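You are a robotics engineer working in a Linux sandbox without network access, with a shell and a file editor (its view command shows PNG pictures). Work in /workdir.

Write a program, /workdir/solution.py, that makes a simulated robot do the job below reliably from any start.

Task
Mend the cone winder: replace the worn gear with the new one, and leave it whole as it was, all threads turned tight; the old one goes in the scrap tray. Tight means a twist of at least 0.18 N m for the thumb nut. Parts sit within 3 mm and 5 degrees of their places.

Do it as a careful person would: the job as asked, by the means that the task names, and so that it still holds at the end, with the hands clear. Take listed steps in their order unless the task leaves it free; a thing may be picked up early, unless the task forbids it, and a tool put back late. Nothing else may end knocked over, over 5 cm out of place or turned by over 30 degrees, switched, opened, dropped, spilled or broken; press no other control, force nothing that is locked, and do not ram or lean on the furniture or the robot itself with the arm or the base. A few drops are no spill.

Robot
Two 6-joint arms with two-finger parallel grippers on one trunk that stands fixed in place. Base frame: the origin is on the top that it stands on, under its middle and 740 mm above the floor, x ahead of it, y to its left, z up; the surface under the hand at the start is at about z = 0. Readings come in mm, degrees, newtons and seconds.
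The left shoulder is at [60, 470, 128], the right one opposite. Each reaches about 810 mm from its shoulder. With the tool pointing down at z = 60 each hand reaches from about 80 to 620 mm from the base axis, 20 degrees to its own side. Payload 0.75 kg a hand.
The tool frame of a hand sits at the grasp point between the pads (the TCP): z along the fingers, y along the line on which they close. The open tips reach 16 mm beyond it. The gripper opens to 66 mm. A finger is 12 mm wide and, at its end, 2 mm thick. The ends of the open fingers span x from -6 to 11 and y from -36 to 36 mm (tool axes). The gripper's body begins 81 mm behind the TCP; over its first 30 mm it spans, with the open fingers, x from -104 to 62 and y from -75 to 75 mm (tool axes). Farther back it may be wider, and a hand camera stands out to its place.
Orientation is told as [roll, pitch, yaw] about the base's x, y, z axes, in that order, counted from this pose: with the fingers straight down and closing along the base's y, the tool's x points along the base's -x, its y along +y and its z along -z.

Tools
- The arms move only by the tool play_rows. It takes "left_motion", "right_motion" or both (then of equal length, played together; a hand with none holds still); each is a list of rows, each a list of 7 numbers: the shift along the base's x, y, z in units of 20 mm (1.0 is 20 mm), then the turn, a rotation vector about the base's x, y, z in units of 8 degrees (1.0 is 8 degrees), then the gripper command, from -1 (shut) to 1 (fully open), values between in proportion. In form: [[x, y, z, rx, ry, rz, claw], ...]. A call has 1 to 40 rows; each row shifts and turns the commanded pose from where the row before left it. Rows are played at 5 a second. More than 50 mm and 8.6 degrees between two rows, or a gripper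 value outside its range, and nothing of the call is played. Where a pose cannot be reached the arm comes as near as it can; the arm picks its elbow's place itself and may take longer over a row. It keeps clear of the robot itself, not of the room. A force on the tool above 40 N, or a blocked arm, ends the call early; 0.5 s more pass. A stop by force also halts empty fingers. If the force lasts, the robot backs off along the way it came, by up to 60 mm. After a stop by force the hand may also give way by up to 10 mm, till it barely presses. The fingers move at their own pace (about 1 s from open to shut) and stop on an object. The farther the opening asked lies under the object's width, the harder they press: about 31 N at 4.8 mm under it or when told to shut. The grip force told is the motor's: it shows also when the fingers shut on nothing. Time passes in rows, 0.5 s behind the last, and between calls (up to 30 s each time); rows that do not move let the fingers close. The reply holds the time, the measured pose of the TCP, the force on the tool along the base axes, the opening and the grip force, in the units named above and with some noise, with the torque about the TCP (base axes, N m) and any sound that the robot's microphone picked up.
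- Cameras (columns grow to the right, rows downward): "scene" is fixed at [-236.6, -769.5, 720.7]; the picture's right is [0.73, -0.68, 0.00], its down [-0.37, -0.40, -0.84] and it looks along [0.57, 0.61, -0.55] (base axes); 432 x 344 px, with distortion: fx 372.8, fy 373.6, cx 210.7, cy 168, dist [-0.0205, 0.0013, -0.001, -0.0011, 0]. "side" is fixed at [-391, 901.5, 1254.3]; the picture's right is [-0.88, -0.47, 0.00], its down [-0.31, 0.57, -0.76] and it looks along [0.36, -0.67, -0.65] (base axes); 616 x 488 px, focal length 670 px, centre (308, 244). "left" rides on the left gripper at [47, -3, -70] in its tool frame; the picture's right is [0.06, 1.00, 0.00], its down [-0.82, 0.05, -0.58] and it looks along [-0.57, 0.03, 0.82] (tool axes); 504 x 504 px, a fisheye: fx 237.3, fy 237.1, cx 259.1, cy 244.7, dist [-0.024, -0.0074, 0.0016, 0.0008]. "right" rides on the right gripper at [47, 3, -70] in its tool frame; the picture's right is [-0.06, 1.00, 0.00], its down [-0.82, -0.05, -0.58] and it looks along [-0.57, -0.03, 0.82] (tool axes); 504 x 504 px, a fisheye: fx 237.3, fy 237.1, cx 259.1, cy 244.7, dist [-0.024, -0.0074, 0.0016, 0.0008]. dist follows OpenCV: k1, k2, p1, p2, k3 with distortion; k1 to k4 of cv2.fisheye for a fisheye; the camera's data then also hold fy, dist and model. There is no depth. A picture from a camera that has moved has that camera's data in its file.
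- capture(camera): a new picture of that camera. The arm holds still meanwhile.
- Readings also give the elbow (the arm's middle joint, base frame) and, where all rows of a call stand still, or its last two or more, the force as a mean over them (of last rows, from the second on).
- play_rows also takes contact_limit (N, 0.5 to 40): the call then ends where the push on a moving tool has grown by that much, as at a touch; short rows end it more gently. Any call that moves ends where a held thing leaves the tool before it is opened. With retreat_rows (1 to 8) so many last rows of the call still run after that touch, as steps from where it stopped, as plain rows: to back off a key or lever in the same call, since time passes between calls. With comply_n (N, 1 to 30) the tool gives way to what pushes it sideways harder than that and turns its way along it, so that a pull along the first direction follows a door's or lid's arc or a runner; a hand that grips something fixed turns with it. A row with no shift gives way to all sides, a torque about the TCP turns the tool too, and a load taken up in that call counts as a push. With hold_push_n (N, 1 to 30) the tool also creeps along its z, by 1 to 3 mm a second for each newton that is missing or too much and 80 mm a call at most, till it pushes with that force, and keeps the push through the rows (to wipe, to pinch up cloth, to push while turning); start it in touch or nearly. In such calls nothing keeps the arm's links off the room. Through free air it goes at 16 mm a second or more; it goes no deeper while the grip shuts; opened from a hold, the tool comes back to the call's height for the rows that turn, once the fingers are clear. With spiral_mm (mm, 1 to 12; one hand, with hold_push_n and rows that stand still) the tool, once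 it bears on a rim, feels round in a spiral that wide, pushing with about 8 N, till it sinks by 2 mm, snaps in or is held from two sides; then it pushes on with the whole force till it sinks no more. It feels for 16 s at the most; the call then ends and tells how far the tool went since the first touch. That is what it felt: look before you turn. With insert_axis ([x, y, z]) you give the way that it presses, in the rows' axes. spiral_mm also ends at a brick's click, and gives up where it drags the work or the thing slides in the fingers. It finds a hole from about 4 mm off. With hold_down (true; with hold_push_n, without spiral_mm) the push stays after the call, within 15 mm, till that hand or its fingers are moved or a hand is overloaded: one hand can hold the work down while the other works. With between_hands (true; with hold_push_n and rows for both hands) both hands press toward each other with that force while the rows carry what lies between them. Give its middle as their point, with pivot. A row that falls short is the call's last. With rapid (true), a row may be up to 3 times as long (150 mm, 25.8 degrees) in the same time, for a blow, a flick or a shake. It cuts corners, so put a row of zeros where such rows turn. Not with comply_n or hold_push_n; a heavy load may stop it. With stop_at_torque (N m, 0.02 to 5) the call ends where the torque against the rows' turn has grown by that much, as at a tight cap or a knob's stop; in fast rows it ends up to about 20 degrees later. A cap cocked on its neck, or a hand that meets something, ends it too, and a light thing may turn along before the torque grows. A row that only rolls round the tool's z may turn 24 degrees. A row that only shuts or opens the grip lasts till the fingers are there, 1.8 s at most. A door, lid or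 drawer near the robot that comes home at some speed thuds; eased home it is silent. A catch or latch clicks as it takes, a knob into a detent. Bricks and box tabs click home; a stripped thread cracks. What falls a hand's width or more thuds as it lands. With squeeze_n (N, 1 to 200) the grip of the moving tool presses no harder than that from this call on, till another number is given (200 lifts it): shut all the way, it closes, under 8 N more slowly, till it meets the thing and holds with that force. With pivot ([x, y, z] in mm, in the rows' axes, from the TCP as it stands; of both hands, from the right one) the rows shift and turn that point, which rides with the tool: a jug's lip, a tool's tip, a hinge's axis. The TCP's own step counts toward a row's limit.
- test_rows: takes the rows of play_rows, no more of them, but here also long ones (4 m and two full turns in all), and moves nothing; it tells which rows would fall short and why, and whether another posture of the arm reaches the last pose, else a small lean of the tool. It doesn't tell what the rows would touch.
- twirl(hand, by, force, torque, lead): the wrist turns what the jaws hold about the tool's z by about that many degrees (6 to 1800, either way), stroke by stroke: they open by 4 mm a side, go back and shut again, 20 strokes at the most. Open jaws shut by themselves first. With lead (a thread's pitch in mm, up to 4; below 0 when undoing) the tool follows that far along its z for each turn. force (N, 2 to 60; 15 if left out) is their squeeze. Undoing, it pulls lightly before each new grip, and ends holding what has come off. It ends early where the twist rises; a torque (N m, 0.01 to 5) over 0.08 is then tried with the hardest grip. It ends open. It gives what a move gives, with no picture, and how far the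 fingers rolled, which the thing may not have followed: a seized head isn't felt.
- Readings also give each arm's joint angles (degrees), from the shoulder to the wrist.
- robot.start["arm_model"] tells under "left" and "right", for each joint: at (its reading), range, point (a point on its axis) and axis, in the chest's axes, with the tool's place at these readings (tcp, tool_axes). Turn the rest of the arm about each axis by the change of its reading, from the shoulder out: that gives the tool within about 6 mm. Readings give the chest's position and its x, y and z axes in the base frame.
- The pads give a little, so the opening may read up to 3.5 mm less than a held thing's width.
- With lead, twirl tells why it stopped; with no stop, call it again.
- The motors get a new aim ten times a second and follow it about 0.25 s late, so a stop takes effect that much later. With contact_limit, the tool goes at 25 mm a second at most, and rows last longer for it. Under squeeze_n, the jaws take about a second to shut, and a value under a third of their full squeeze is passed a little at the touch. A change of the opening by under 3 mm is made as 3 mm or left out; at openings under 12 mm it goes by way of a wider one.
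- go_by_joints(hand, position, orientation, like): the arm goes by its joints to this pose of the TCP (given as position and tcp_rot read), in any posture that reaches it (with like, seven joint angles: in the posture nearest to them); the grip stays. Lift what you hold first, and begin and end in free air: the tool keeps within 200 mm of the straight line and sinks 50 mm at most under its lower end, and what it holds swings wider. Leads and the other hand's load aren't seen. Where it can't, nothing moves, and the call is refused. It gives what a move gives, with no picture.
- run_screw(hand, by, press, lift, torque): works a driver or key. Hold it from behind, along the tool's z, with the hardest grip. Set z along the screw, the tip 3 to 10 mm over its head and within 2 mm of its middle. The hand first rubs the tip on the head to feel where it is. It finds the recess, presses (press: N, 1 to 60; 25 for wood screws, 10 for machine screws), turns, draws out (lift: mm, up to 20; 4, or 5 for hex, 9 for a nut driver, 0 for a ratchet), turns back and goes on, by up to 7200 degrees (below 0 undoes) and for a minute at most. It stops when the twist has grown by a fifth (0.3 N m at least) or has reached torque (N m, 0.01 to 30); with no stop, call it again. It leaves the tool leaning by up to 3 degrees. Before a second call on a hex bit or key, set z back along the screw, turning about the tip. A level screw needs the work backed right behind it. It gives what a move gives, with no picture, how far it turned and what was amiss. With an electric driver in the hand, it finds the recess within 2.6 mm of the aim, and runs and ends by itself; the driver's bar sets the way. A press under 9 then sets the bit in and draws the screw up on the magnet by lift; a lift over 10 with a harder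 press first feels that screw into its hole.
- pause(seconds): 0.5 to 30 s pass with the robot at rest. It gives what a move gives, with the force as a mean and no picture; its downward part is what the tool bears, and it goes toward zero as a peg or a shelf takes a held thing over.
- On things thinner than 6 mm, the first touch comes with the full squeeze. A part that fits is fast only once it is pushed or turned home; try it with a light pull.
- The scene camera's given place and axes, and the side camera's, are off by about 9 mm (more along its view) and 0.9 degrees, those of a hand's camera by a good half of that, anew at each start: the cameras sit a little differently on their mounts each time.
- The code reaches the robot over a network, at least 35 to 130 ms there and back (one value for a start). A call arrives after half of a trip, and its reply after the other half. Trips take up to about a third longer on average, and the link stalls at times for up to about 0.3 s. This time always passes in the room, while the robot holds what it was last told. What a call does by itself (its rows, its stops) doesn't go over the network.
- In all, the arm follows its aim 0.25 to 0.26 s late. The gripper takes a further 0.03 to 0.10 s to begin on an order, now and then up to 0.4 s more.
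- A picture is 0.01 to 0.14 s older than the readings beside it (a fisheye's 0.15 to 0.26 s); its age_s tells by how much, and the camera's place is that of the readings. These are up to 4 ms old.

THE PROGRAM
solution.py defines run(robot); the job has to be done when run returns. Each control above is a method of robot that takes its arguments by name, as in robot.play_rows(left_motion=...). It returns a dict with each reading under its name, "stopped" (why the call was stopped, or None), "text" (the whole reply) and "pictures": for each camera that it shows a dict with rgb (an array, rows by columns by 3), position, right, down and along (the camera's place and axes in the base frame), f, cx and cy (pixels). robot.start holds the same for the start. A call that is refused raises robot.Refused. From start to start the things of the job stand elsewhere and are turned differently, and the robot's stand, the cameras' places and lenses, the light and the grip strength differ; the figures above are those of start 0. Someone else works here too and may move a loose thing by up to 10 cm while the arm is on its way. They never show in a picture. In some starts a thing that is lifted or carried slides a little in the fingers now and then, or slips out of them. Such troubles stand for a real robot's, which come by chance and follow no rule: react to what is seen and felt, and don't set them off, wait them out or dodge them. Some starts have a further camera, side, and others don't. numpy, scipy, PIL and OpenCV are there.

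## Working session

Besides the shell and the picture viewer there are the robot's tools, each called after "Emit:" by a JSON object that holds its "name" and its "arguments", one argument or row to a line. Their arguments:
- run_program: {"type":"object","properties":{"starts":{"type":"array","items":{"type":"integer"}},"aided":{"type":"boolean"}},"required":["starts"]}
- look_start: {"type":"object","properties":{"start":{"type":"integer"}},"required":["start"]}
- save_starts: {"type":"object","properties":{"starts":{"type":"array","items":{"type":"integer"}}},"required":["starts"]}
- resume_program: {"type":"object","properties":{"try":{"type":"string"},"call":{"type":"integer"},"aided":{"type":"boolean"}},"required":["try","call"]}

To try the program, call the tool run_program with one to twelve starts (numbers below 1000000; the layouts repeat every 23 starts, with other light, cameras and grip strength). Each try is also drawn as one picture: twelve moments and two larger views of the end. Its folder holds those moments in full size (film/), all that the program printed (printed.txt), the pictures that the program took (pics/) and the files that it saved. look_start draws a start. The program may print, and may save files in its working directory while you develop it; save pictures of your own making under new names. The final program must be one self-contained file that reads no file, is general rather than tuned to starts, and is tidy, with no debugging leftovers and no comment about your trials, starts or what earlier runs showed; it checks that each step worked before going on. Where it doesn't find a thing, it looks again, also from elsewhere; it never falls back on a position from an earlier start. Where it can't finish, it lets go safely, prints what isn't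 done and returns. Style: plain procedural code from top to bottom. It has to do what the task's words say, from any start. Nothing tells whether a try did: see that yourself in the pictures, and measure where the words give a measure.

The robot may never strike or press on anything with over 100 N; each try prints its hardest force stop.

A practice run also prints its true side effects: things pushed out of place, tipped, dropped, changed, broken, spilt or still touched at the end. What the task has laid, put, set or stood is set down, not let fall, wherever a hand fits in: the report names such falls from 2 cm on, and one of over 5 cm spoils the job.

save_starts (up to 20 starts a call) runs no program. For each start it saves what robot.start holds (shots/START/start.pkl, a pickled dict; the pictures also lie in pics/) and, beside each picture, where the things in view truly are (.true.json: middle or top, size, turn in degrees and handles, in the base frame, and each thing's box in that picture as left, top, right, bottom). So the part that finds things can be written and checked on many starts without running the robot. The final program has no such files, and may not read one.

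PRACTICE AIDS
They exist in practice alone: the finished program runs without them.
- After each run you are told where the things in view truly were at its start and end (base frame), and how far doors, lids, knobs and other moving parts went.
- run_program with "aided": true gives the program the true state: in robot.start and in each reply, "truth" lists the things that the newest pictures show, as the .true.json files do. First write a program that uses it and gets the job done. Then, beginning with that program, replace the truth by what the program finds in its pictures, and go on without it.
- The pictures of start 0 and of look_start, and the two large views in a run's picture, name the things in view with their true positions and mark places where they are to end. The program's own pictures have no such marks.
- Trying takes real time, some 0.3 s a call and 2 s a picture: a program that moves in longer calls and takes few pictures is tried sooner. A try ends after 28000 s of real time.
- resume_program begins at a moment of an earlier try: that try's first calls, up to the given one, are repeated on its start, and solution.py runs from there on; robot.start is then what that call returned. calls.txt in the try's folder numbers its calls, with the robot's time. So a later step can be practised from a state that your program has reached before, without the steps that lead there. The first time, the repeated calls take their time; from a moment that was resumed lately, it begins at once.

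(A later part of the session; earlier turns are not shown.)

```bash
cd /workdir; ls; ls dev runs; cat dev/mk.sh; cat dev/p1_vision.py
```

```text
dev
pics
runs
shots
solution.py
start0
v
dev:
ba.py
dv.py
e1.py
e10.py
e2.py
e3.py
e4.py
e5.py
e6.py
e7.py
e8.py
e9.py
fitfing.py
fitworld.py
geo.py
hooks.py
kin.py
lib0.py
mk.sh
mont.py
mounts.pkl
p1_vision.py
p2_shapes.py
p3_arm.py
p4_look.py
stiff.py
world.pkl
x_common.py

runs:
003_start0
004_start0
004_start5
005_start0
005_start7
006_start0
006_start9
007_start0
008_start1
009_start1
010_start1
011_start2
012_start0
013_start0
014_start0
015_start1
016_start0
017_start0
018_start0
#!/bin/bash
cd /workdir; cat dev/p1_vision.py dev/p2_shapes.py dev/p3_arm.py dev/p4_look.py dev/hooks.py "$@" > solution.py; python3 -m py_compile solution.py && rm -rf __pycache__
import time

import cv2
import numpy as np
from scipy.spatial.transform import Rotation

# ---------------------------------------------------------------- poses (4 x 4, mm and degrees)

X, Y, Z = np.eye(3)


def pose(shift=(0, 0, 0), turn=(0, 0, 0)):
    T = np.eye(4)
    T[:3, :3] = Rotation.from_rotvec(np.array(turn, float), degrees=True).as_matrix()
    T[:3, 3] = shift
    return T


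def inv(T):
    return np.linalg.inv(T)


def apply(T, points):
    return np.asarray(points, float) @ T[:3, :3].T + T[:3, 3]


def turn_of(T):
    return Rotation.from_matrix(T[:3, :3]).as_rotvec(degrees=True)


def gap(A, B):
    """The shift and the turn, in the common frame's axes, that take pose A to pose B."""
    return np.r_[B[:3, 3] - A[:3, 3], turn_of(B @ inv(A))]


def moved(T, step):
    """Pose T shifted by step[:3] and turned about its own origin by step[3:], in the outer frame's axes."""
    out = pose(turn=step[3:]) @ T if len(step) > 3 else T.copy()
    out[:3, 3] = T[:3, 3] + step[:3]
    return out


def size(v):
    return float(np.linalg.norm(v))


def unit(v):
    return v / (np.linalg.norm(v, axis=-1, keepdims=True) + 1e-12)


# ---------------------------------------------------------------- the fisheye cameras


def camera_pose(pic):
    T = np.eye(4)
    u, _, v = np.linalg.svd(np.stack([pic["right"], pic["down"], pic["along"]], 1))
    T[:3, :3], T[:3, 3] = u @ v, pic["position"]
    return T


def lens(pic, angle):
    k, a = pic["dist"], angle * angle
    return 1 + a * (k[0] + a * (k[1] + a * (k[2] + a * k[3])))


def project(pic, points):
    off = np.hypot(points[..., 0], points[..., 1]) + 1e-9
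    angle = np.arctan2(off, points[..., 2])
    scale = angle * lens(pic, angle) / off
    return points[..., :2] * scale[..., None] * [pic["f"], pic["fy"]] + [pic["cx"], pic["cy"]]


def rays(pic, pixels):
    flat = (np.asarray(pixels, float) - [pic["cx"], pic["cy"]]) / [pic["f"], pic["fy"]]
    off = np.linalg.norm(flat, axis=-1) + 1e-9
    angle = off
    for _ in range(5):
        angle = off / lens(pic, angle)
    return np.concatenate([flat * (np.sin(angle) / off)[..., None], np.cos(angle)[..., None]], -1)


def in_view(pic, pixels, margin=8):
    rows, cols = pic["rgb"].shape[:2]
    u, v = pixels[..., 0], pixels[..., 1]
    inside = (u > margin) & (v > margin) & (u < cols - margin) & (v < rows - margin)
    return inside & (np.hypot(u - pic["cx"], v - pic["cy"]) < 252 - margin)


def sample(image, pixels):
    pixels = np.ascontiguousarray(pixels, np.float32)
    return cv2.remap(image, pixels[..., 0], pixels[..., 1], cv2.INTER_CUBIC, borderMode=cv2.BORDER_REPLICATE)


# ---------------------------------------------------------------- shapes: every thing is a list of convex solids

PAINTS = {
    "wood": (205, 170, 115), "mat": (135, 146, 150), "teal": (45, 110, 112), "black": (52, 51, 54),
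    "yellow": (180, 145, 60), "steel": (185, 182, 178), "brass": (185, 155, 70), "cream": (228, 218, 190),
    "red": (190, 58, 55), "white": (240, 240, 236), "finger": (55, 55, 56), "hole": (40, 38, 36),
}
PAINT_NUMBER = {name: number for number, name in enumerate(PAINTS)}


def solid(paint, rings, step=2.5, trust=1.0):
    """A convex solid through rings of corners (bottom to top, anticlockwise), with points along its edges."""
    V = np.array(rings, float)
    N = np.roll(V, -1, 1)
    side = unit(np.cross(N[1:] - V[:-1], V[1:] - N[:-1]))
    cap = unit(np.cross(V, N).sum(1))
    faces = np.concatenate([np.broadcast_to(-cap[0], V[:1].shape), side, np.broadcast_to(cap[-1], V[:1].shape)])
    start = np.r_[V.reshape(-1, 3), V[:-1].reshape(-1, 3)]
    span = np.r_[(N - V).reshape(-1, 3), (V[1:] - V[:-1]).reshape(-1, 3)]
    one = np.r_[faces[:-1].reshape(-1, 3), side.reshape(-1, 3)]
    other = np.r_[faces[1:].reshape(-1, 3), np.roll(side, 1, 1).reshape(-1, 3)]
    counts = np.maximum(1, np.round(np.linalg.norm(span, axis=1) / step)).astype(int)
    edge = np.repeat(np.arange(len(span)), counts)
    share = (np.arange(len(edge)) - np.repeat(np.cumsum(counts) - counts, counts) + 0.5) / counts[edge]
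    corners = V.reshape(-1, 3)
    normals = np.r_[side.reshape(-1, 3), -cap[:1], cap[-1:]]
    middle = (corners.min(0) + corners.max(0)) / 2
    return {
        "paint": PAINT_NUMBER[paint], "trust": trust, "corners": corners, "normals": normals,
        "offsets": (corners @ normals.T).max(0), "middle": middle,
        "radius": np.linalg.norm(corners - middle, axis=1).max(), "edge": edge, "share": share,
        "points": start[edge] + span[edge] * share[:, None], "along": unit(span)[edge],
        "one": one[edge], "other": other[edge],
    }


def turned(paint, profile, y=0.0, sides=32, **more):
    """A solid of revolution from (radius, height) pairs."""
    a = np.arange(sides) * 2 * np.pi / sides
    return solid(paint, [np.c_[r * np.cos(a), y + r * np.sin(a), np.full(sides, z)] for r, z in profile], **more)


def slab(paint, middle, half, corner, levels, **more):
    """A block with rounded upright edges; levels are (inset, height) pairs."""
    rings = []
    for inset, z in levels:
        ring = []
        for quarter, signs in enumerate([(1, 1), (-1, 1), (-1, -1), (1, -1)]):
            for a in np.linspace(0, np.pi / 2, 6 if corner > 3 else 2) + quarter * np.pi / 2:
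                bend = max(corner - inset, 0.05)
                xy = np.array(signs) * (np.array(half) - inset - bend) + bend * np.array([np.cos(a), np.sin(a)])
                ring.append([*(xy + middle), z])
        rings.append(ring)
    return solid(paint, rings, **more)


def cast(scene, directions):
    """For rays from the camera: the distance to the first solid that each meets, its paint and its thing."""
    depth = np.full(len(directions), 1e6)
    paint = np.full(len(directions), PAINT_NUMBER["wood"])
    thing = np.full(len(directions), -1)
    for number, (solids, T) in enumerate(scene):
        eye, local = inv(T)[:3, 3], directions @ T[:3, :3]
        for s in solids:
            to = s["middle"] - eye
            near = np.flatnonzero((local @ to) ** 2 >= to @ to - s["radius"] ** 2)
            if not len(near):
                continue
            slope = local[near] @ s["normals"].T
            reach = (s["offsets"] - s["normals"] @ eye) / np.where(np.abs(slope) < 1e-9, 1e-9, slope)
            enter = np.where(slope < 0, reach, 0).max(1)
            leave = np.where(slope >= 0, reach, 1e6).min(1)
            hit = (enter < leave) & (enter > 0) & (enter < depth[near])
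            depth[near[hit]], paint[near[hit]], thing[near[hit]] = enter[hit], s["paint"], number
    return depth, paint, thing


# ---------------------------------------------------------------- fitting shapes to the edges in a picture


def tones(rgb):
    """Colours as brightness and two hue contrasts, on a scale where shading counts little."""
    c = np.log(np.maximum(np.asarray(rgb, np.float32), 0) + 12)
    r, g, b = c[..., 0], c[..., 1], c[..., 2]
    return np.stack([0.45 * (r + g + b) / 3, r - g, 0.8 * (g - b)], -1)


PAINT_TONES = tones(list(PAINTS.values()))


def outline(pic, scene, which, clear=2.5):
    """Points on the visible outline of one thing of the scene, with the change of colour expected across it."""
    solids, T = scene[which]
    eye = inv(T)[:3, 3]
    parts = []
    for number, s in enumerate(solids):
        if s["trust"] > 0:
            sight = eye - s["points"]
            rim = np.flatnonzero(((sight * s["one"]).sum(1) > 0) != ((sight * s["other"]).sum(1) > 0))
            parts.append(np.c_[s["points"][rim], s["along"][rim], (s["one"] + s["other"])[rim],
                               np.tile([s["paint"], s["trust"], number], (len(rim), 1)), rim])
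    table = np.concatenate(parts)
    table = table[in_view(pic, project(pic, apply(T, table[:, :3])))]
    seen = apply(T, table[:, :3])
    pixels = project(pic, seen)
    way = unit(project(pic, apply(T, table[:, :3] + 0.1 * table[:, 3:6])) - pixels)
    normal = np.c_[way[:, 1], -way[:, 0]]
    outward = project(pic, apply(T, table[:, :3] + 0.1 * table[:, 6:9])) - pixels
    normal *= np.sign((outward * normal).sum(1))[:, None]
    probes = pixels + np.array([-clear, -0.5, 0.5, clear])[:, None, None] * normal
    depth, paint, thing = [a.reshape(4, -1) for a in cast(scene, rays(pic, probes).reshape(-1, 3))]
    far = np.linalg.norm(seen, axis=1)
    change = PAINT_TONES[paint[2]] - PAINT_TONES[paint[1]]
    good = (thing[1] == which) & (paint[1] == table[:, 9]) & (paint[0] == paint[1]) & (paint[2] == paint[3])
    good &= (depth[2] > far - 3) & (np.linalg.norm(change, axis=1) > 0.07)
    return {"points": table[good, :3], "pixels": pixels[good], "normal": normal[good], "change": change[good],
            "trust": table[good, 10], "source": table[good, 11:].astype(int)}


def find_edges(pic, line, reach):
    """How far along its normal each outline point finds the expected edge, and how clear that edge is (0 to 1)."""
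    steps = np.arange(-reach - 3, reach + 3.01, 0.5)
    profile = sample(pic["image"], line["pixels"][:, None] + steps[None, :, None] * line["normal"][:, None])
    strength = np.linalg.norm(line["change"], axis=1)
    tone = tones(profile)
    jump = (tone[:, 7:-3] + tone[:, 8:-2] - tone[:, 3:-7] - tone[:, 2:-8])[:, 1:-1] / 2
    along = (jump * unit(line["change"])[:, None]).sum(2)
    score = (along - 0.4 * np.sqrt(np.maximum((jump ** 2).sum(2) - along ** 2, 0))) / strength[:, None]
    best = (score * np.exp(-0.3 * (steps[6:-6] / reach) ** 2)).argmax(1)
    row = np.arange(len(best))
    clarity = np.clip(score[row, best] / 0.45, 0, 1) * (best > 0) * (best < score.shape[1] - 1)
    window = profile[row[:, None], best[:, None] + np.arange(13)]
    across = window[:, 9:11].mean(1) - window[:, 2:4].mean(1)
    grey = across.mean(1, keepdims=True)
    level = (window * (across - 0.6 * grey)[:, None]).sum(2)
    slope = np.maximum(level[:, 2:] - level[:, :-2], 0)[:, 1:-1]
    weight = np.maximum(slope - 0.5 * slope.max(1, keepdims=True), 0) + 1e-9
    offset = steps[best + 6] + (weight * np.linspace(-2, 2, 9)).sum(1) / weight.sum(1)
    return offset, np.where(clarity > 0.25, clarity, 0)


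def fit(pic, scene, which, spread, reaches=(6, 3, 2), about=(0, 0, 0)):
    """Moves one thing of the scene till its outline lies on the picture's edges.

    spread is how far (mm and degrees, in its own axes, turning about the point given) it may be off.
    Returns its pose in the camera's frame, the number of outline points that fit and their share of all.
    """
    scene = list(scene)
    solids, first = scene[which]
    pivot, stiff = pose(about), np.diag(1 / np.array(spread, float) ** 2)
    T, fitting = first, np.zeros(1, bool)
    for reach in reaches:
        scene[which] = (solids, T)
        line = outline(pic, scene, which)
        if len(line["points"]) < 8:
            return first, 0, 0.0
        offset, clarity = find_edges(pic, line, reach)
        goal = line["pixels"] + offset[:, None] * line["normal"]
        for tolerance in np.maximum(reach * np.array([0.6, 0.4, 0.25, 0.15, 0.15]), 0.5):
            tries = [T] + [T @ pivot @ pose(e[:3], e[3:]) @ inv(pivot) for e in 0.01 * np.eye(6)]
            misses = np.array([((project(pic, apply(t, line["points"])) - goal) * line["normal"]).sum(1) for t in tries])
            miss, J = misses[0], (misses[1:] - misses[0]).T / 0.01
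            weight = line["trust"] * clarity / (1 + (miss / tolerance) ** 2) ** 1.5 / (4 * tolerance) ** 2
            drift = gap(np.eye(4), inv(first @ pivot) @ T @ pivot)
            step = np.linalg.solve(J.T @ (J * weight[:, None]) + stiff, -J.T @ (weight * miss) - stiff @ drift)
            T = T @ pivot @ pose(step[:3], step[3:]) @ inv(pivot)
        fitting = (np.abs(miss + J @ step) < 1.0) & (clarity > 0)
    return T, int(fitting.sum()), float(fitting.mean())
```

```bash
cd /workdir; cat dev/p2_shapes.py dev/p3_arm.py
```

```text
# ---------------------------------------------------------------- the winder, its parts and the fingers
# The winder's frame: the origin is on the table under the middle pin, y runs along the row of gears towards the
# crank, z is up. A part's own frame has its origin on its axis, in its underside.

MAT_Z = 11.0
DRIVE_Y, SPINDLE_Y = 72.0, -50.0

BOARD = [slab("mat", (64.5, -80.3), (139.0, 359.6), 0.1, [(0, 10.6), (0, 10.9)], step=5)]
BASE = [
    slab("teal", (0, 20), (51.9, 121.5), 15.4, [(1.6, 14.8), (0.5, 15.3), (0, 16.4), (1, 28.6), (1.5, 29.8), (2.7, 30.3)]),
    slab("teal", (0, 128), (15.5, 7), 1, [(0, 30), (0, 57)]),
    slab("teal", (0, -88), (15.5, 7), 1, [(0, 30), (0, 57)]),
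    turned("black", [(42, 32), (42, 41)], DRIVE_Y, trust=0),
    turned("black", [(20, 32), (20, 41)], SPINDLE_Y, trust=0),
    turned("black", [(10.7, 41), (10.7, 56)], DRIVE_Y),
    turned("black", [(10.7, 41), (10.7, 56)], SPINDLE_Y),
    turned("steel", [(5, 56), (5, 84)], DRIVE_Y, trust=0),
    turned("steel", [(5, 56), (5, 84)], SPINDLE_Y, trust=0),
    turned("steel", [(4, 32), (4, 78)], trust=0),
]


def gear_shape(paint):
    return [turned(paint, [(34, 0), (34, 9)], trust=0), turned(paint, [(10, 9), (10, 24)])]


SHAPES = {
    "worn gear": gear_shape("yellow"),
    "new gear": gear_shape("white"),
    "bridge": [slab("steel", (0, 20), (15, 116), 0.1, [(0, -0.2), (0, 10)])],
    "nut": [turned("brass", [(8.5, 0), (8.5, 5.3)]), turned("brass", [(13.5, 5.3), (13.5, 15.1), (12.5, 16.1)])],
    "head": [turned("cream", [(22.5, 0), (23.2, 0.7), (23.2, 3), (22.5, 3.7)]),
             turned("cream", [(18.2, 3.7), (18.19, 15), (12.65, 65.3), (8.4, 70)])],
    "crank": [turned("red", [(12.3, 0), (13, 0.7), (13, 24.7), (12.3, 25.4)]),
              slab("red", (0, 23.3), (7.6, 23.3), 2, [(0, 18.1), (0, 23.7)]),
              turned("black", [(4.3, 24), (7.9, 32), (8.45, 49.7), (4.65, 54)], 38.1)],
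}
SEATS = {
    "worn gear": pose((0, 0, 32)), "new gear": pose((0, 0, 32)), "bridge": pose((0, 0, 57)), "nut": pose((0, 0, 67)),
    "head": pose((0, SPINDLE_Y, 69)), "crank": pose((0, DRIVE_Y, 69)),
}


def finger_shape(width):
    """Both fingers and the gripper's body in the tool's frame. Only the tapered ends are exact."""
    solids = []
    for side in (1, -1):
        def ring(z, back, front, inner, outer):
            low, high = sorted([side * (width / 2 + inner), side * (width / 2 + outer)])
            return [[back, low, z], [front, low, z], [front, high, z], [back, high, z]]

        solids += [
            solid("finger", [ring(-24, -15.4, 16.5, 3.8, 19.2), ring(16, -1.35, 8.55, 0, 1.6)], step=1),
            solid("finger", [ring(-85, -38, 30, 6, 36), ring(-24, -15.4, 16.5, 3.8, 19.2)], step=99, trust=0),
            solid("finger", [ring(-55, 0, 31, 6, 32), ring(-42, 0, 33, 5, 30), ring(-33, 0, 26, 4.5, 26)], step=99, trust=0),
        ]
    body = [[[-104, -75, z], [40, -75, z], [40, 75, z], [-104, 75, z]] for z in (-120, -78)]
    return solids + [solid("finger", body, step=999, trust=0)]


# ---------------------------------------------------------------- the arms

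HANDS = ("left", "right")
DOWN = np.diag([-1.0, 1.0, -1.0, 1.0])
JOINTS = [0, 1, 3, 4, 5, 6]
FRICTION = np.array([0.13, 1.0, 0.4, 0.12, 0.13, 0.15])  # degrees by which each joint trails its aim
SAG = np.array([0, -1.35, -0.1, 0, -0.2, 0])  # degrees by which each joint's aim has to lead it for the arm's weight
STIFFNESS = np.array([2.6, 5.0, 6.0, 0.9, 1.4, 0.4])  # N m for each degree more

session = {}  # the robot and its last reply
arms = {}
parts = {}


class Unfinished(Exception):
    """A step of the job could not be done."""


def down(position, yaw=0.0, pitch=0.0):
    """The pose of a hand that points down."""
    return pose(position, (0, 0, yaw)) @ pose(turn=(0, pitch, 0)) @ DOWN


def reading(hand, name):
    return np.array(session["reply"][f"{hand}_{name}"], float)


def read_pose(hand):
    T = pose(reading(hand, "position"))
    T[:3, :3] = Rotation.from_euler("xyz", reading(hand, "tcp_rot"), degrees=True).as_matrix()
    return T @ DOWN


def chain(hand, q):
    """The tool's pose at these joint angles, and how it changes with each."""
    arm, T, axes, points = arms[hand], np.eye(4), [], []
    turns = Rotation.from_rotvec(arm["axes"] * (q - arm["at"])[:, None], degrees=True).as_matrix()
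    for axis, point, R in zip(arm["axes"], arm["points"], turns):
        axes.append(T[:3, :3] @ axis)
        points.append(apply(T, point))
        T = T @ np.r_[np.c_[R, point - R @ point], [[0, 0, 0, 1]]]
    T = T @ arm["tool"]
    return T, np.r_[np.radians(np.cross(axes, T[:3, 3] - points)).T, np.transpose(axes)]


def solve(hand, goal, q, damping=0.02):
    """The joint angles near q that bring the tool to the goal."""
    weights = np.array([1, 1, 1, 3, 3, 3.0])
    for _ in range(12):
        T, J = chain(hand, q)
        J = J * weights[:, None]
        step = np.linalg.solve(J.T @ J + damping * np.eye(6), J.T @ (gap(T, goal) * weights))
        q = q + step / max(1.0, np.abs(step).max() / 15)
        if np.abs(step).max() < 0.003:
            break
    return q


def set_up_arm(hand):
    start = session["reply"]
    model, chest = start["arm_model"][hand], np.array(start["chest position"])
    tool = pose(chest + model["tcp"])
    tool[:3, :3] = Rotation.from_matrix(np.transpose(model["tool_axes"])).as_matrix()
    at = np.array(model["at"])[JOINTS]
    arms[hand] = {
        "at": at, "axes": unit(np.array(model["axis"])[JOINTS]), "points": np.array(model["point"])[JOINTS] + chest,
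        "tool": tool, "q": at, "aim": at.copy(), "lean": np.zeros(6), "friction": FRICTION.copy(), "claw": 1.0,
        "offsets": np.zeros(6), "frame": np.eye(4), "sightings": [],
        "mount": inv(read_pose(hand)) @ camera_pose(start["pictures"][hand]),
    }


def use(tool, **arguments):
    """Calls one of the robot's tools and takes in the readings."""
    session["reply"] = getattr(session["robot"], tool)(**arguments)
    for hand in HANDS:
        arms[hand]["q"] = solve(hand, read_pose(hand), reading(hand, "joint angles")[JOINTS])
    return session["reply"]


def hand_pose(hand):
    """Where the hand truly is, in the winder's frame."""
    arm = arms[hand]
    return arm["frame"] @ chain(hand, arm["q"] + arm["offsets"])[0]


def joints_for(hand, goal, near):
    arm = arms[hand]
    return solve(hand, inv(arm["frame"]) @ goal, near + arm["offsets"]) - arm["offsets"]


def reachable(hand, goal):
    arm = arms[hand]
    q = joints_for(hand, goal, np.array([60.0, 25, 70, 0, 85, 60]))
    miss = gap(arm["frame"] @ chain(hand, q + arm["offsets"])[0], goal)
    return size(miss) < 0.5 and q[2] > 22 and abs(q[5]) < 171


def row_of(hand, step):
    return [*(np.array(step[:3]) / 20), *(np.array(step[3:]) / 8), arms[hand]["claw"]]


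def play(hand, rows, **options):
    for first in range(0, len(rows), 40):
        reply = use("play_rows", **{hand + "_motion": [[float(v) for v in row] for row in rows[first:first + 40]]}, **options)
        if reply["stopped"]:
            break
    return reply["stopped"]


def follow(hand, path, free=True, force=(0, 0, 0), **options):
    """Takes the hand through these poses, one a row. Each joint's aim leads it by what its friction holds back,
    and by what it takes to build up this force (N) along the way."""
    arm = arms[hand]
    first, q, aim, lean = arm["q"], arm["q"], arm["aim"], arm["lean"]
    sag = aim - q - lean
    T, rows, mark, heading = chain(hand, aim)[0], [], q, np.zeros(6)
    torques = np.degrees(chain(hand, q + arm["offsets"])[1][:3]).T @ (np.array(force) @ arm["frame"][:3, :3]) / 1000
    for number, goal in enumerate(path):
        q = joints_for(hand, goal, q)
        going = np.abs(q - mark) > 0.04
        heading = np.where(going, np.sign(q - mark), heading)
        mark = np.where(going, q, mark)
        lean = np.where(going & (heading * lean < arm["friction"]), heading * arm["friction"], lean)
        aim = q + sag + lean + torques / STIFFNESS * (number + 1) / len(path)
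        following = chain(hand, aim)[0]
        step = gap(T, following)
        pieces = int(max(size(step[:3]) / 48, size(step[3:]) / 8.4)) + 1
        rows += [row_of(hand, step / pieces)] * pieces
        T = following
    stopped = play(hand, rows, **options)
    if stopped:
        arm["aim"], arm["lean"] = arm["q"], -sag
        return stopped
    went = heading * (arm["q"] - first) > 0.08
    went |= np.abs(q - first) > 2
    lead = aim - arm["q"] - sag
    if free:
        reversed_ = went & (heading * arm["lean"] < -0.7 * arm["friction"]) & (np.abs(q - first) < 8)
        learnt = arm["friction"] + 0.25 * (heading * lead - arm["friction"])
        arm["friction"] = np.where(reversed_, np.clip(learnt, 0.5 * FRICTION, 1.5 * FRICTION), arm["friction"])
        lead = np.where(went, heading * arm["friction"], lead)
    arm["aim"], arm["lean"] = aim, lead
    return None


def line(start, goal, speed):
    """Poses along the straight way, at most speed mm apart and closer at both ends."""
    step = gap(start, goal)
    count = max(size(step[:3]) / speed, size(step[3:]) / 6)
    if count <= 1:
        return [goal]
    count = int(np.ceil(1.25 * count)) + 1
    share = np.linspace(0, 1, count + 1)[1:]
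    return [moved(start, step * s) for s in share - 0.25 * np.sin(2 * np.pi * share) / (2 * np.pi)]


def go(hand, *goals, speed=28.0):
    """Moves through free air, by way of each goal in turn."""
    path, start = [], hand_pose(hand)
    for goal in goals:
        path += line(start, goal, speed)
        start = goal
    stopped = follow(hand, path)
    if stopped:
        raise Unfinished(f"the {hand} arm was stopped on its way ({stopped})")


def settle(hand, goal, across=0.6, along=1.5, tilt=0.6, tries=8, at=(0, 0, 0)):
    """Corrects the hand's pose till the point at (tool frame) is within these mm, and the tool within tilt degrees."""
    for attempt in range(tries + 1):
        miss = gap(hand_pose(hand) @ pose(at), goal @ pose(at))
        slack = 1 + 0.1 * attempt
        if size(miss[:2]) < across * slack and abs(miss[2]) < along * slack and size(miss[3:]) < tilt * slack:
            return True
        if attempt < tries:
            go(hand, goal, speed=12)
    return False


def set_opening(hand, width, squeeze=200):
    arms[hand]["claw"] = float(np.clip(width / 33 - 1, -1, 1))
    play(hand, [row_of(hand, np.zeros(6))], squeeze_n=squeeze)
    return float(reading(hand, "width"))


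def swing(hand, goal):
    """Goes through free air by the joints. After that the commanded pose is known exactly."""
    arm = arms[hand]
    aim = joints_for(hand, goal, arm["q"]) + SAG
    T = chain(hand, aim)[0]
    orientation = Rotation.from_matrix((T @ DOWN)[:3, :3]).as_euler("xyz", degrees=True)
    use("go_by_joints", hand=hand, position=T[:3, 3].tolist(), orientation=orientation.tolist(),
        like=np.insert(aim, 2, 0).tolist())
    arm["aim"], arm["lean"] = aim, aim - arm["q"] - SAG


def lean_on(hand, lean, rows=2, **options):
    """Lets each joint's aim lead it by this much, beyond what the arm's weight takes."""
    arm = arms[hand]
    sag = arm["aim"] - arm["q"] - arm["lean"]
    aims = np.linspace(arm["aim"], arm["q"] + sag + lean, rows + 1)
    poses = [chain(hand, aim)[0] for aim in aims]
    stopped = play(hand, [row_of(hand, gap(A, B)) for A, B in zip(poses, poses[1:])], **options)
    arm["aim"] = arm["q"] if stopped else aims[-1]
    arm["lean"] = arm["aim"] - arm["q"] - sag
    return stopped


def roll(hand, angle, speed=20.0, **options):
    """Turns the wrist's last joint alone; above 0 is clockwise, seen from behind the hand."""
    arm = arms[hand]
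    return lean_on(hand, arm["lean"] + [0, 0, 0, 0, 0, angle], int(np.ceil(abs(angle) / speed)), **options)
```

```bash
cd /workdir; cat dev/p4_look.py dev/hooks.py dev/x_common.py dev/e9.py dev/e10.py
```

```text
# ---------------------------------------------------------------- seeing where the hands and the parts are


def prepare(pic):
    pic = dict(pic)
    pic["image"] = pic["rgb"].astype(np.float32)
    return pic


def project_any(pic, points):
    """Pixels of points in the frame of any camera, and whether they are in its picture."""
    if pic.get("model") == "fisheye":
        pixels = project(pic, points)
        return pixels, in_view(pic, pixels, 3)
    flat = points[..., :2] / np.maximum(points[..., 2:], 1)
    flat = flat * (1 + pic.get("dist", [0])[0] * np.minimum((flat ** 2).sum(-1, keepdims=True), 2))
    pixels = flat * [pic["f"], pic.get("fy", pic["f"])] + [pic["cx"], pic["cy"]]
    return pixels, (pixels > 0).all(-1) & (pixels < np.array(pic["rgb"].shape[1::-1]) - 1).all(-1)


def guess_winder(pictures, around, span, yaws):
    """The pose in the base frame at which the winder's teal base and red crank best match the pictures."""
    inner = [(x, y, 30) for x in (-46, -38, 38, 46) for y in range(-90, 135, 14) if abs(x) > 40 or abs(y + 55) < 25]
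    outer = [(x, y, 22) for x in (-62, 62) for y in range(-90, 135, 14)]
    outer += [(x, y, 22) for x in range(-40, 41, 16) for y in (-113, 153)]
    crank = [(0, y, 94) for y in (66, 72, 78, 90, 98)]
    points = np.array(inner + outer + crank, float)
    offsets = np.arange(-span, span + 1, 6.0)
    shifts = np.stack(np.meshgrid(offsets, offsets, [0.0]), -1).reshape(-1, 1, 3)
    scores = np.zeros((len(yaws), len(shifts)))
    for pic in pictures:
        tone = tones(cv2.GaussianBlur(pic["rgb"], (0, 0), 1.0))
        teal = np.clip((-tone[..., 1] - 0.25) / 0.2, 0, 1) * (np.abs(tone[..., 2]) < 0.25)
        red = np.clip((tone[..., 1] - 0.45) / 0.25, 0, 1)
        maps = [cv2.GaussianBlur(m.astype(np.float32), (0, 0), blur) for m, blur in ((teal, 2), (red, 4))]
        for number, yaw in enumerate(yaws):
            placed = apply(around @ pose(turn=(0, 0, yaw)), points) + shifts
            pixels, seen = project_any(pic, apply(inv(camera_pose(pic)), placed))
            teal, red = [sample(m, pixels) * seen for m in maps]
            scores[number] += teal[:, :len(inner)].mean(1) - teal[:, len(inner):-len(crank)].mean(1)
            scores[number] += 0.3 * red[:, -len(crank):].mean(1)
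    number, best = np.unravel_index(scores.argmax(), scores.shape)
    return moved(around @ pose(turn=(0, 0, yaws[number])), shifts[best, 0])


def snap(hand):
    """A picture from a hand's camera, with the winder's pose in it as the arm's joints tell it."""
    time.sleep(0.4)  # a picture is older than the readings beside it, so the arm has to stand for a moment
    reply = session["robot"].capture(camera=hand)
    pic = prepare(reply["pictures"][hand])
    pic["hand"], pic["tool"] = hand, inv(arms[hand]["mount"])
    pic["fingers"] = finger_shape(float(reading(hand, "width")))
    arms[hand]["q"] = solve(hand, camera_pose(pic) @ inv(arms[hand]["given mount"]), arms[hand]["q"])
    pic["world"] = pic["tool"] @ inv(hand_pose(hand))
    return pic


def placed(solids, T):
    """The same solids, moved by T."""
    out = []
    for s in solids:
        s = dict(s, **{key: apply(T, s[key]) for key in ("corners", "middle", "points")},
                 **{key: s[key] @ T[:3, :3].T for key in ("normals", "along", "one", "other")})
        s["offsets"] = (s["corners"] @ s["normals"].T).max(0)
        out.append(s)
    return out


def part_pose(name):
    """A part's pose in the winder's frame."""
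    part = parts[name]
    return hand_pose(part["hand"]) @ part["pose"] if part["hand"] else part["pose"]


def scene_of(pic, leave_out=None):
    """What a picture is expected to show: first the winder with the parts that were never moved, then the rest."""
    fixed, rest = BOARD + BASE, [(pic["fingers"], pic["tool"])]
    for name, part in parts.items():
        if name == leave_out or part["pose"] is None:
            continue
        if part["hand"] == pic["hand"]:
            rest.append((SHAPES[name], pic["tool"] @ part["pose"]))
        elif part["untouched"]:
            fixed = fixed + placed(SHAPES[name], part["pose"])
        else:
            rest.append((SHAPES[name], pic["world"] @ part_pose(name)))
    return [(fixed, pic["world"])] + rest


def calibrate(hand):
    """Finds the joints' offsets that best explain all sightings so far, and ties the arm to the latest one."""
    arm = arms[hand]
    spread = np.array([2, 2, 2, 3.5, 3, 2.5, 50, 50, 3, 0.3, 0.3, 5])
    guess = np.zeros(12)
    for _ in range(3):
        frame = moved(arm["first frame"], guess[6:])
        left, right = np.diag(1 / spread ** 2), -guess / spread ** 2
        for q, seen in arm["sightings"][-40:]:
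            T, J = chain(hand, q + guess[:6])
            T, R = frame @ T, frame[:3, :3]
            lever = np.radians(np.cross(np.eye(3), T[:3, 3] - frame[:3, 3])).T
            J = np.block([[R @ J[:3], np.eye(3), lever], [R @ J[3:], np.zeros((3, 3)), np.eye(3)]])
            weights = 1 / np.array([1, 1, 1, 0.3, 0.3, 0.3]) ** 2
            left, right = left + J.T @ (J * weights[:, None]), right + J.T @ (weights * gap(T, seen))
        guess = guess + np.linalg.solve(left, right)
    q, seen = arm["sightings"][-1]
    arm["offsets"] = guess[:6]
    arm["frame"] = seen @ inv(chain(hand, q + guess[:6])[0])


def look(hand, reaches=(8, 4, 2, 2), spread=(4, 4, 4, 1, 1, 1)):
    """Takes a picture and learns from the winder and its board in it where the hand truly is."""
    pic = snap(hand)
    about = hand_pose(hand)[:3, 3]
    T, count, share = fit(pic, scene_of(pic), 0, spread, reaches, about)
    pic["located"] = count >= 80 and share >= 0.55
    log("look", hand, count, round(share, 2), gap(hand_pose(hand), inv(T) @ pic["tool"]), hand_pose(hand)[:3, 3])
    if pic["located"]:
        pic["world"] = T
        arms[hand]["sightings"].append((arms[hand]["q"], inv(T) @ pic["tool"]))
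        calibrate(hand)
    keep(pic)
    return pic


def find_mount(hand, pictures):
    """Finds how the camera sits on the hand from the fingers' outline."""
    backdrop = [slab("mat", (0, 0), (3000, 3000), 1, [(0, 200), (0, 210)], step=1e4, trust=0)]
    given, best = inv(arms[hand]["given mount"]), (0, None)
    for shift in np.r_[np.zeros((1, 3)), 5 * np.eye(3), -5 * np.eye(3)]:
        scene = [(pictures[0]["fingers"], given @ pose(shift)), (backdrop, given)]
        T, count, _ = fit(pictures[0], scene, 0, (4, 4, 4, 0.1, 0.1, 0.1), (14, 8, 4, 2))
        best = max(best, (count, T), key=lambda found: found[0])
    steps = []
    for pic in pictures:
        T, count, share = fit(pic, [(pic["fingers"], best[1]), (backdrop, given)], 0, (2, 2, 2, 0.3, 0.3, 0.3), (4, 2, 2))
        log("mount", hand, count, round(share, 2), gap(arms[hand]["given mount"], inv(T)), gap(np.eye(4), inv(best[1]) @ T))
        if share > 0.7:
            steps.append(gap(best[1], T))
    if not steps:
        raise Unfinished(f"the {hand} camera does not show its fingers")
    arms[hand]["mount"] = inv(moved(best[1], np.mean(steps, 0)))


def get_bearings(hand, views):
    """Calibrates a hand's camera and its arm from pictures of the winder at these poses."""
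    arm, pictures = arms[hand], []
    for view in views:
        go(hand, view)
        if not pictures:
            pictures.append(snap(hand))
            find_mount(hand, pictures)
        if not arm["sightings"]:
            pic = snap(hand)
            winder = guess_winder([pic], inv(arm["first frame"]), 66, np.arange(-10, 11, 2.5))
            arm["frame"] = inv(winder) @ camera_pose(pic) @ inv(arm["mount"]) @ inv(chain(hand, arm["q"])[0])
            pictures.append(look(hand, (20, 14, 10, 6, 3, 2), (20, 20, 20, 4, 4, 4)))
        else:
            pictures.append(look(hand, (14, 8, 4, 2, 2), (8, 8, 8, 2, 2, 2)))
    if len(arm["sightings"]) < 2:
        raise Unfinished(f"the {hand} camera did not find the winder")


def begin(robot):
    session.update(robot=robot, reply=robot.start)
    for name, seat in SEATS.items():
        parts[name] = {"pose": seat, "hand": None, "untouched": True}
    parts["new gear"].update(pose=None, untouched=False)
    winder = guess_winder(list(robot.start["pictures"].values()), pose((260, 20, 0)), 180, np.arange(-30, 31, 5))
    log("winder", winder[:3, 3], turn_of(winder))
    for hand in HANDS:
        set_up_arm(hand)
        arms[hand].update({"frame": inv(winder), "first frame": inv(winder), "given mount": arms[hand]["mount"]})


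import pickle
np.set_printoptions(precision=2, suppress=True, linewidth=200)
KEPT = []
def log(*a):
    print(f"[{session['reply']['clock']:.0f}]", *a)
def keep(pic):
    n = len(KEPT); KEPT.append(n)
    d = {k: v for k, v in pic.items() if k not in ("image", "fingers", "rgb")}
    d["png"] = cv2.imencode(".png", pic["rgb"])[1]
    d["width"] = float(reading(pic["hand"], "width")); d["parts"] = {k: dict(v) for k, v in parts.items()}; d["clock"] = session["reply"]["clock"]
    d["hands"] = {h: hand_pose(h) for h in HANDS}; d["truth"] = session["reply"].get("truth")
    pickle.dump(d, open(f"k{session['reply']['clock']:06.1f}_{n}.pkl", "wb"))
def status(hand, tag=""):
    r = session["reply"]; T = hand_pose(hand)
    log(tag, hand, T[:3, 3], turn_of(T @ inv(DOWN)), "F", r[hand + "_force"], "M", r[hand + "_moment"], "w", r[hand + "_width"], r[hand + "_grasp_force"], r["stopped"], [l for l in r["text"].split("\n") if not l.startswith(("left_", "right_", "chest", "clock", "left joints", "right joints", "truth"))])
def truth(*names):
    r = session["robot"].capture(camera="side")
    for t in r.get("truth", {"things": []})["things"] if isinstance(r.get("truth"), dict) else r.get("truth", []):
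        if "centre" in t and any(n in t["name"] for n in names): log("TRUE", t["name"], t["centre"], t.get("yaw"), t.get("tilt"))
def save_state(tag):
    pickle.dump((arms, parts), open(f"state_{tag}.pkl", "wb")); log("STATE", tag)
TRACE = []
_use = use
def use(tool, **arguments):
    r = _use(tool, **arguments)
    TRACE.append({"tool": tool, "args": arguments, "reply": {k: v for k, v in r.items() if k != "pictures"}, "q": {h: arms[h]["q"].copy() for h in HANDS}, "true": {h: hand_pose(h) for h in HANDS}})
    return r
def save_trace():
    pickle.dump((TRACE, arms), open("trace.pkl", "wb"))
def load_state(robot, path):
    session.update(robot=robot, reply=robot.start)
    a, p = pickle.load(open(path, "rb")); arms.update(a); parts.update(p)
TIP=np.array([3.6,0,16])
def tips(p,yaw,pitch=0): return down(p,yaw,pitch)@pose(-TIP)
def up(T,h): return moved(T,(0,0,h))
def ramp(a,b,n): return [moved(a,gap(a,b)*(i+1)/n) for i in range(n)]
def hold(hand,G):
    set_opening(hand,16); go(hand,up(G,70)); go(hand,up(G,12)); look(hand); settle(hand,up(G,5),1.2,2,1.5)
    follow(hand,ramp(hand_pose(hand),up(G,-1),4),free=False); status(hand,'touch')
    follow(hand,[up(hand_pose(hand),-1)]*3,free=False,force=(0,0,-8)); status(hand,'hold')
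def pull(hand,name,G,w):
    set_opening(hand,w); go(hand,up(G,75)); look(hand); settle(hand,up(G,60),1.5,3,1.5); go(hand,up(G,6),speed=15); look(hand); settle(hand,G); look(hand)
    set_opening(hand,0); status(hand,'shut'); G=hand_pose(hand)
    parts[name].update(hand=hand,untouched=False,pose=inv(G)@SEATS[name]); look(hand)
    for i in range(6):
        follow(hand,ramp(hand_pose(hand),up(G,2),2)+[up(G,2)]*2,free=False,force=(0,0,3)); status(hand,'pull')
        if hand_pose(hand)[2,3]>G[2,3]+6: break
    go(hand,up(G,32),speed=10); truth(name,'base'); look(hand)
def put(hand,name,P):
    G=P@inv(parts[name]['pose']); h=hand_pose(hand)[2,3]-G[2,3]
    go(hand,up(G,h),up(G,15)); settle(hand,up(G,6),2,2,0.6); follow(hand,ramp(hand_pose(hand),up(G,-2),4),free=False); status(hand,'put'); truth(name)
    parts[name].update(pose=part_pose(name),hand=None)
    set_opening(hand,reading(hand,'width')+16); truth(name); go(hand,up(G,40),speed=12); look(hand);go(hand,up(G,110)); look(hand); truth(name)
TIP=np.array([3.6,0,16])
def tips(p,yaw,pitch=0): return down(p,yaw,pitch)@pose(-TIP)
def up(T,h): return moved(T,(0,0,h))
def ramp(a,b,n): return [moved(a,gap(a,b)*(i+1)/n) for i in range(n)]
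def hold(hand,G):
    set_opening(hand,16); go(hand,up(G,70)); go(hand,up(G,12)); look(hand); settle(hand,up(G,5),1.2,2,1.5)
    follow(hand,ramp(hand_pose(hand),up(G,-1),4),free=False); status(hand,'touch')
    follow(hand,[up(hand_pose(hand),-1)]*3,free=False,force=(0,0,-8)); status(hand,'hold')
def pull(hand,name,G,w):
    set_opening(hand,w); go(hand,up(G,75)); look(hand); settle(hand,up(G,60),1.5,3,1.5); go(hand,up(G,6),speed=15); look(hand); settle(hand,G); look(hand)
    set_opening(hand,0); status(hand,'shut'); G=hand_pose(hand)
    parts[name].update(hand=hand,untouched=False,pose=inv(G)@SEATS[name]); look(hand)
    for i in range(6):
        follow(hand,ramp(hand_pose(hand),up(G,2),2)+[up(G,2)]*2,free=False,force=(0,0,3)); status(hand,'pull')
        if hand_pose(hand)[2,3]>G[2,3]+6: break
    go(hand,up(G,32),speed=10); truth(name,'base'); look(hand)
def put(hand,name,P):
    G=P@inv(parts[name]['pose']); h=hand_pose(hand)[2,3]-G[2,3]
    go(hand,up(G,h),up(G,15)); settle(hand,up(G,6),2,2,0.6); follow(hand,ramp(hand_pose(hand),up(G,-2),4),free=False); status(hand,'put'); truth(name)
    parts[name].update(pose=part_pose(name),hand=None)
    set_opening(hand,reading(hand,'width')+16); truth(name); go(hand,up(G,40),speed=12); look(hand);go(hand,up(G,110)); look(hand); truth(name)
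def run(robot):
    begin(robot)
    go('left',down((60,230,215)))
    get_bearings('right',[down((20,-70,200)),down((20,-70,190),-45),down((0,-90,190),-85,25)])
    go('right',down((20,-230,190),-85,25))
    get_bearings('left',[down((20,40,215)),down((20,60,190),45),down((0,40,175),85,20)])
    hold('left',tips((0,4,84.6),85,20))
    pull('right','head',tips((0,-50,78.5),-85,30),56)
    put('right','head',pose((105,-150,11)))
    go('left',up(hand_pose('left'),70),down((0,200,180),90,10))
    hold('right',tips((0,-4,85.5),-85,35))
    pull('left','crank',tips((0,72,76),90,10),44)
    put('left','crank',pose((-10,200,11)))
    go('right',up(hand_pose('right'),70)); go('right',down((0,0,160),0)); look('right')
    save_state('nut'); save_trace()
def run(robot):
    load_state(robot,'/workdir/runs/012_start0/state_nut.pkl')
    parts['crank']['pose']=None; parts['nut']['untouched']=False
    h='right'; arm=arms[h]
    set_opening(h,40)
    z=87; G=down((0,0,z),-95)
    swing(h,down((0,0,150),-95)); look(h); go(h,up(G,6),speed=12); look(h)
    for k in range(10):
        settle(h,down((0,0,z),-95),0.7,1,0.6); look(h); set_opening(h,0); status(h,'shut')
        roll(h,-330); status(h,'rolled'); truth('nut'); z+=1.15; parts['nut']['pose']=pose((0,0,z-20))
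        if k>=5:
            T=hand_pose(h); follow(h,ramp(T,up(T,3.5),3),free=False); status(h,'pull'); truth('nut')
            if hand_pose(h)[2,3]>T[2,3]+2.0: break
        lean_on(h,np.zeros(6)); set_opening(h,40); roll(h,330)
    parts['nut'].update(hand=h,pose=pose((0,0,20),(0,180,0)))
    go(h,up(hand_pose(h),15),speed=10); look(h); go(h,up(hand_pose(h),25)); truth('nut'); roll(h,200); look(h)
    save_state('nutup')
    go(h,down((100,-60,100),30)); P=pose((100,-60,11)); G=down((100,-60,11+20),30)
    go(h,up(G,8)); follow(h,ramp(hand_pose(h),up(G,-2),4),free=False); status(h,'put'); lean_on(h,np.zeros(6)); set_opening(h,44); truth('nut'); parts['nut'].update(hand=None,pose=P)
    go(h,up(G,40)); look(h); go(h,down((40,-60,150),0)); look(h); go(h,down((20,-220,170),0)); look(h)
    h='left'; set_opening(h,50); swing(h,down((0,60,160),85)); look(h)
    G=tips((0,24,59.5),90); go(h,up(G,40)); look(h); go(h,up(G,6),speed=12); look(h); settle(h,G); look(h); lean_on(h,np.zeros(6)); set_opening(h,0); status(h,'shut')
    G=hand_pose(h); parts['bridge'].update(hand=h,untouched=False,pose=inv(G)@SEATS['bridge'])
    for dz in (5,12,20,32,45):
        follow(h,ramp(hand_pose(h),up(G,dz),4),free=False); status(h,'lift'); truth('bridge','base'); keep(snap(h))
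    go(h,up(G,60)); look(h); go(h,moved(G,(120,140,60))); look(h); go(h,moved(G,(120,140,-30))); look(h)
    h='right'; go(h,down((30,0,160),0)); look(h); go(h,down((10,0,110),-30)); look(h); go(h,down((10,0,120),60)); look(h)
    save_state('open'); save_trace()
```

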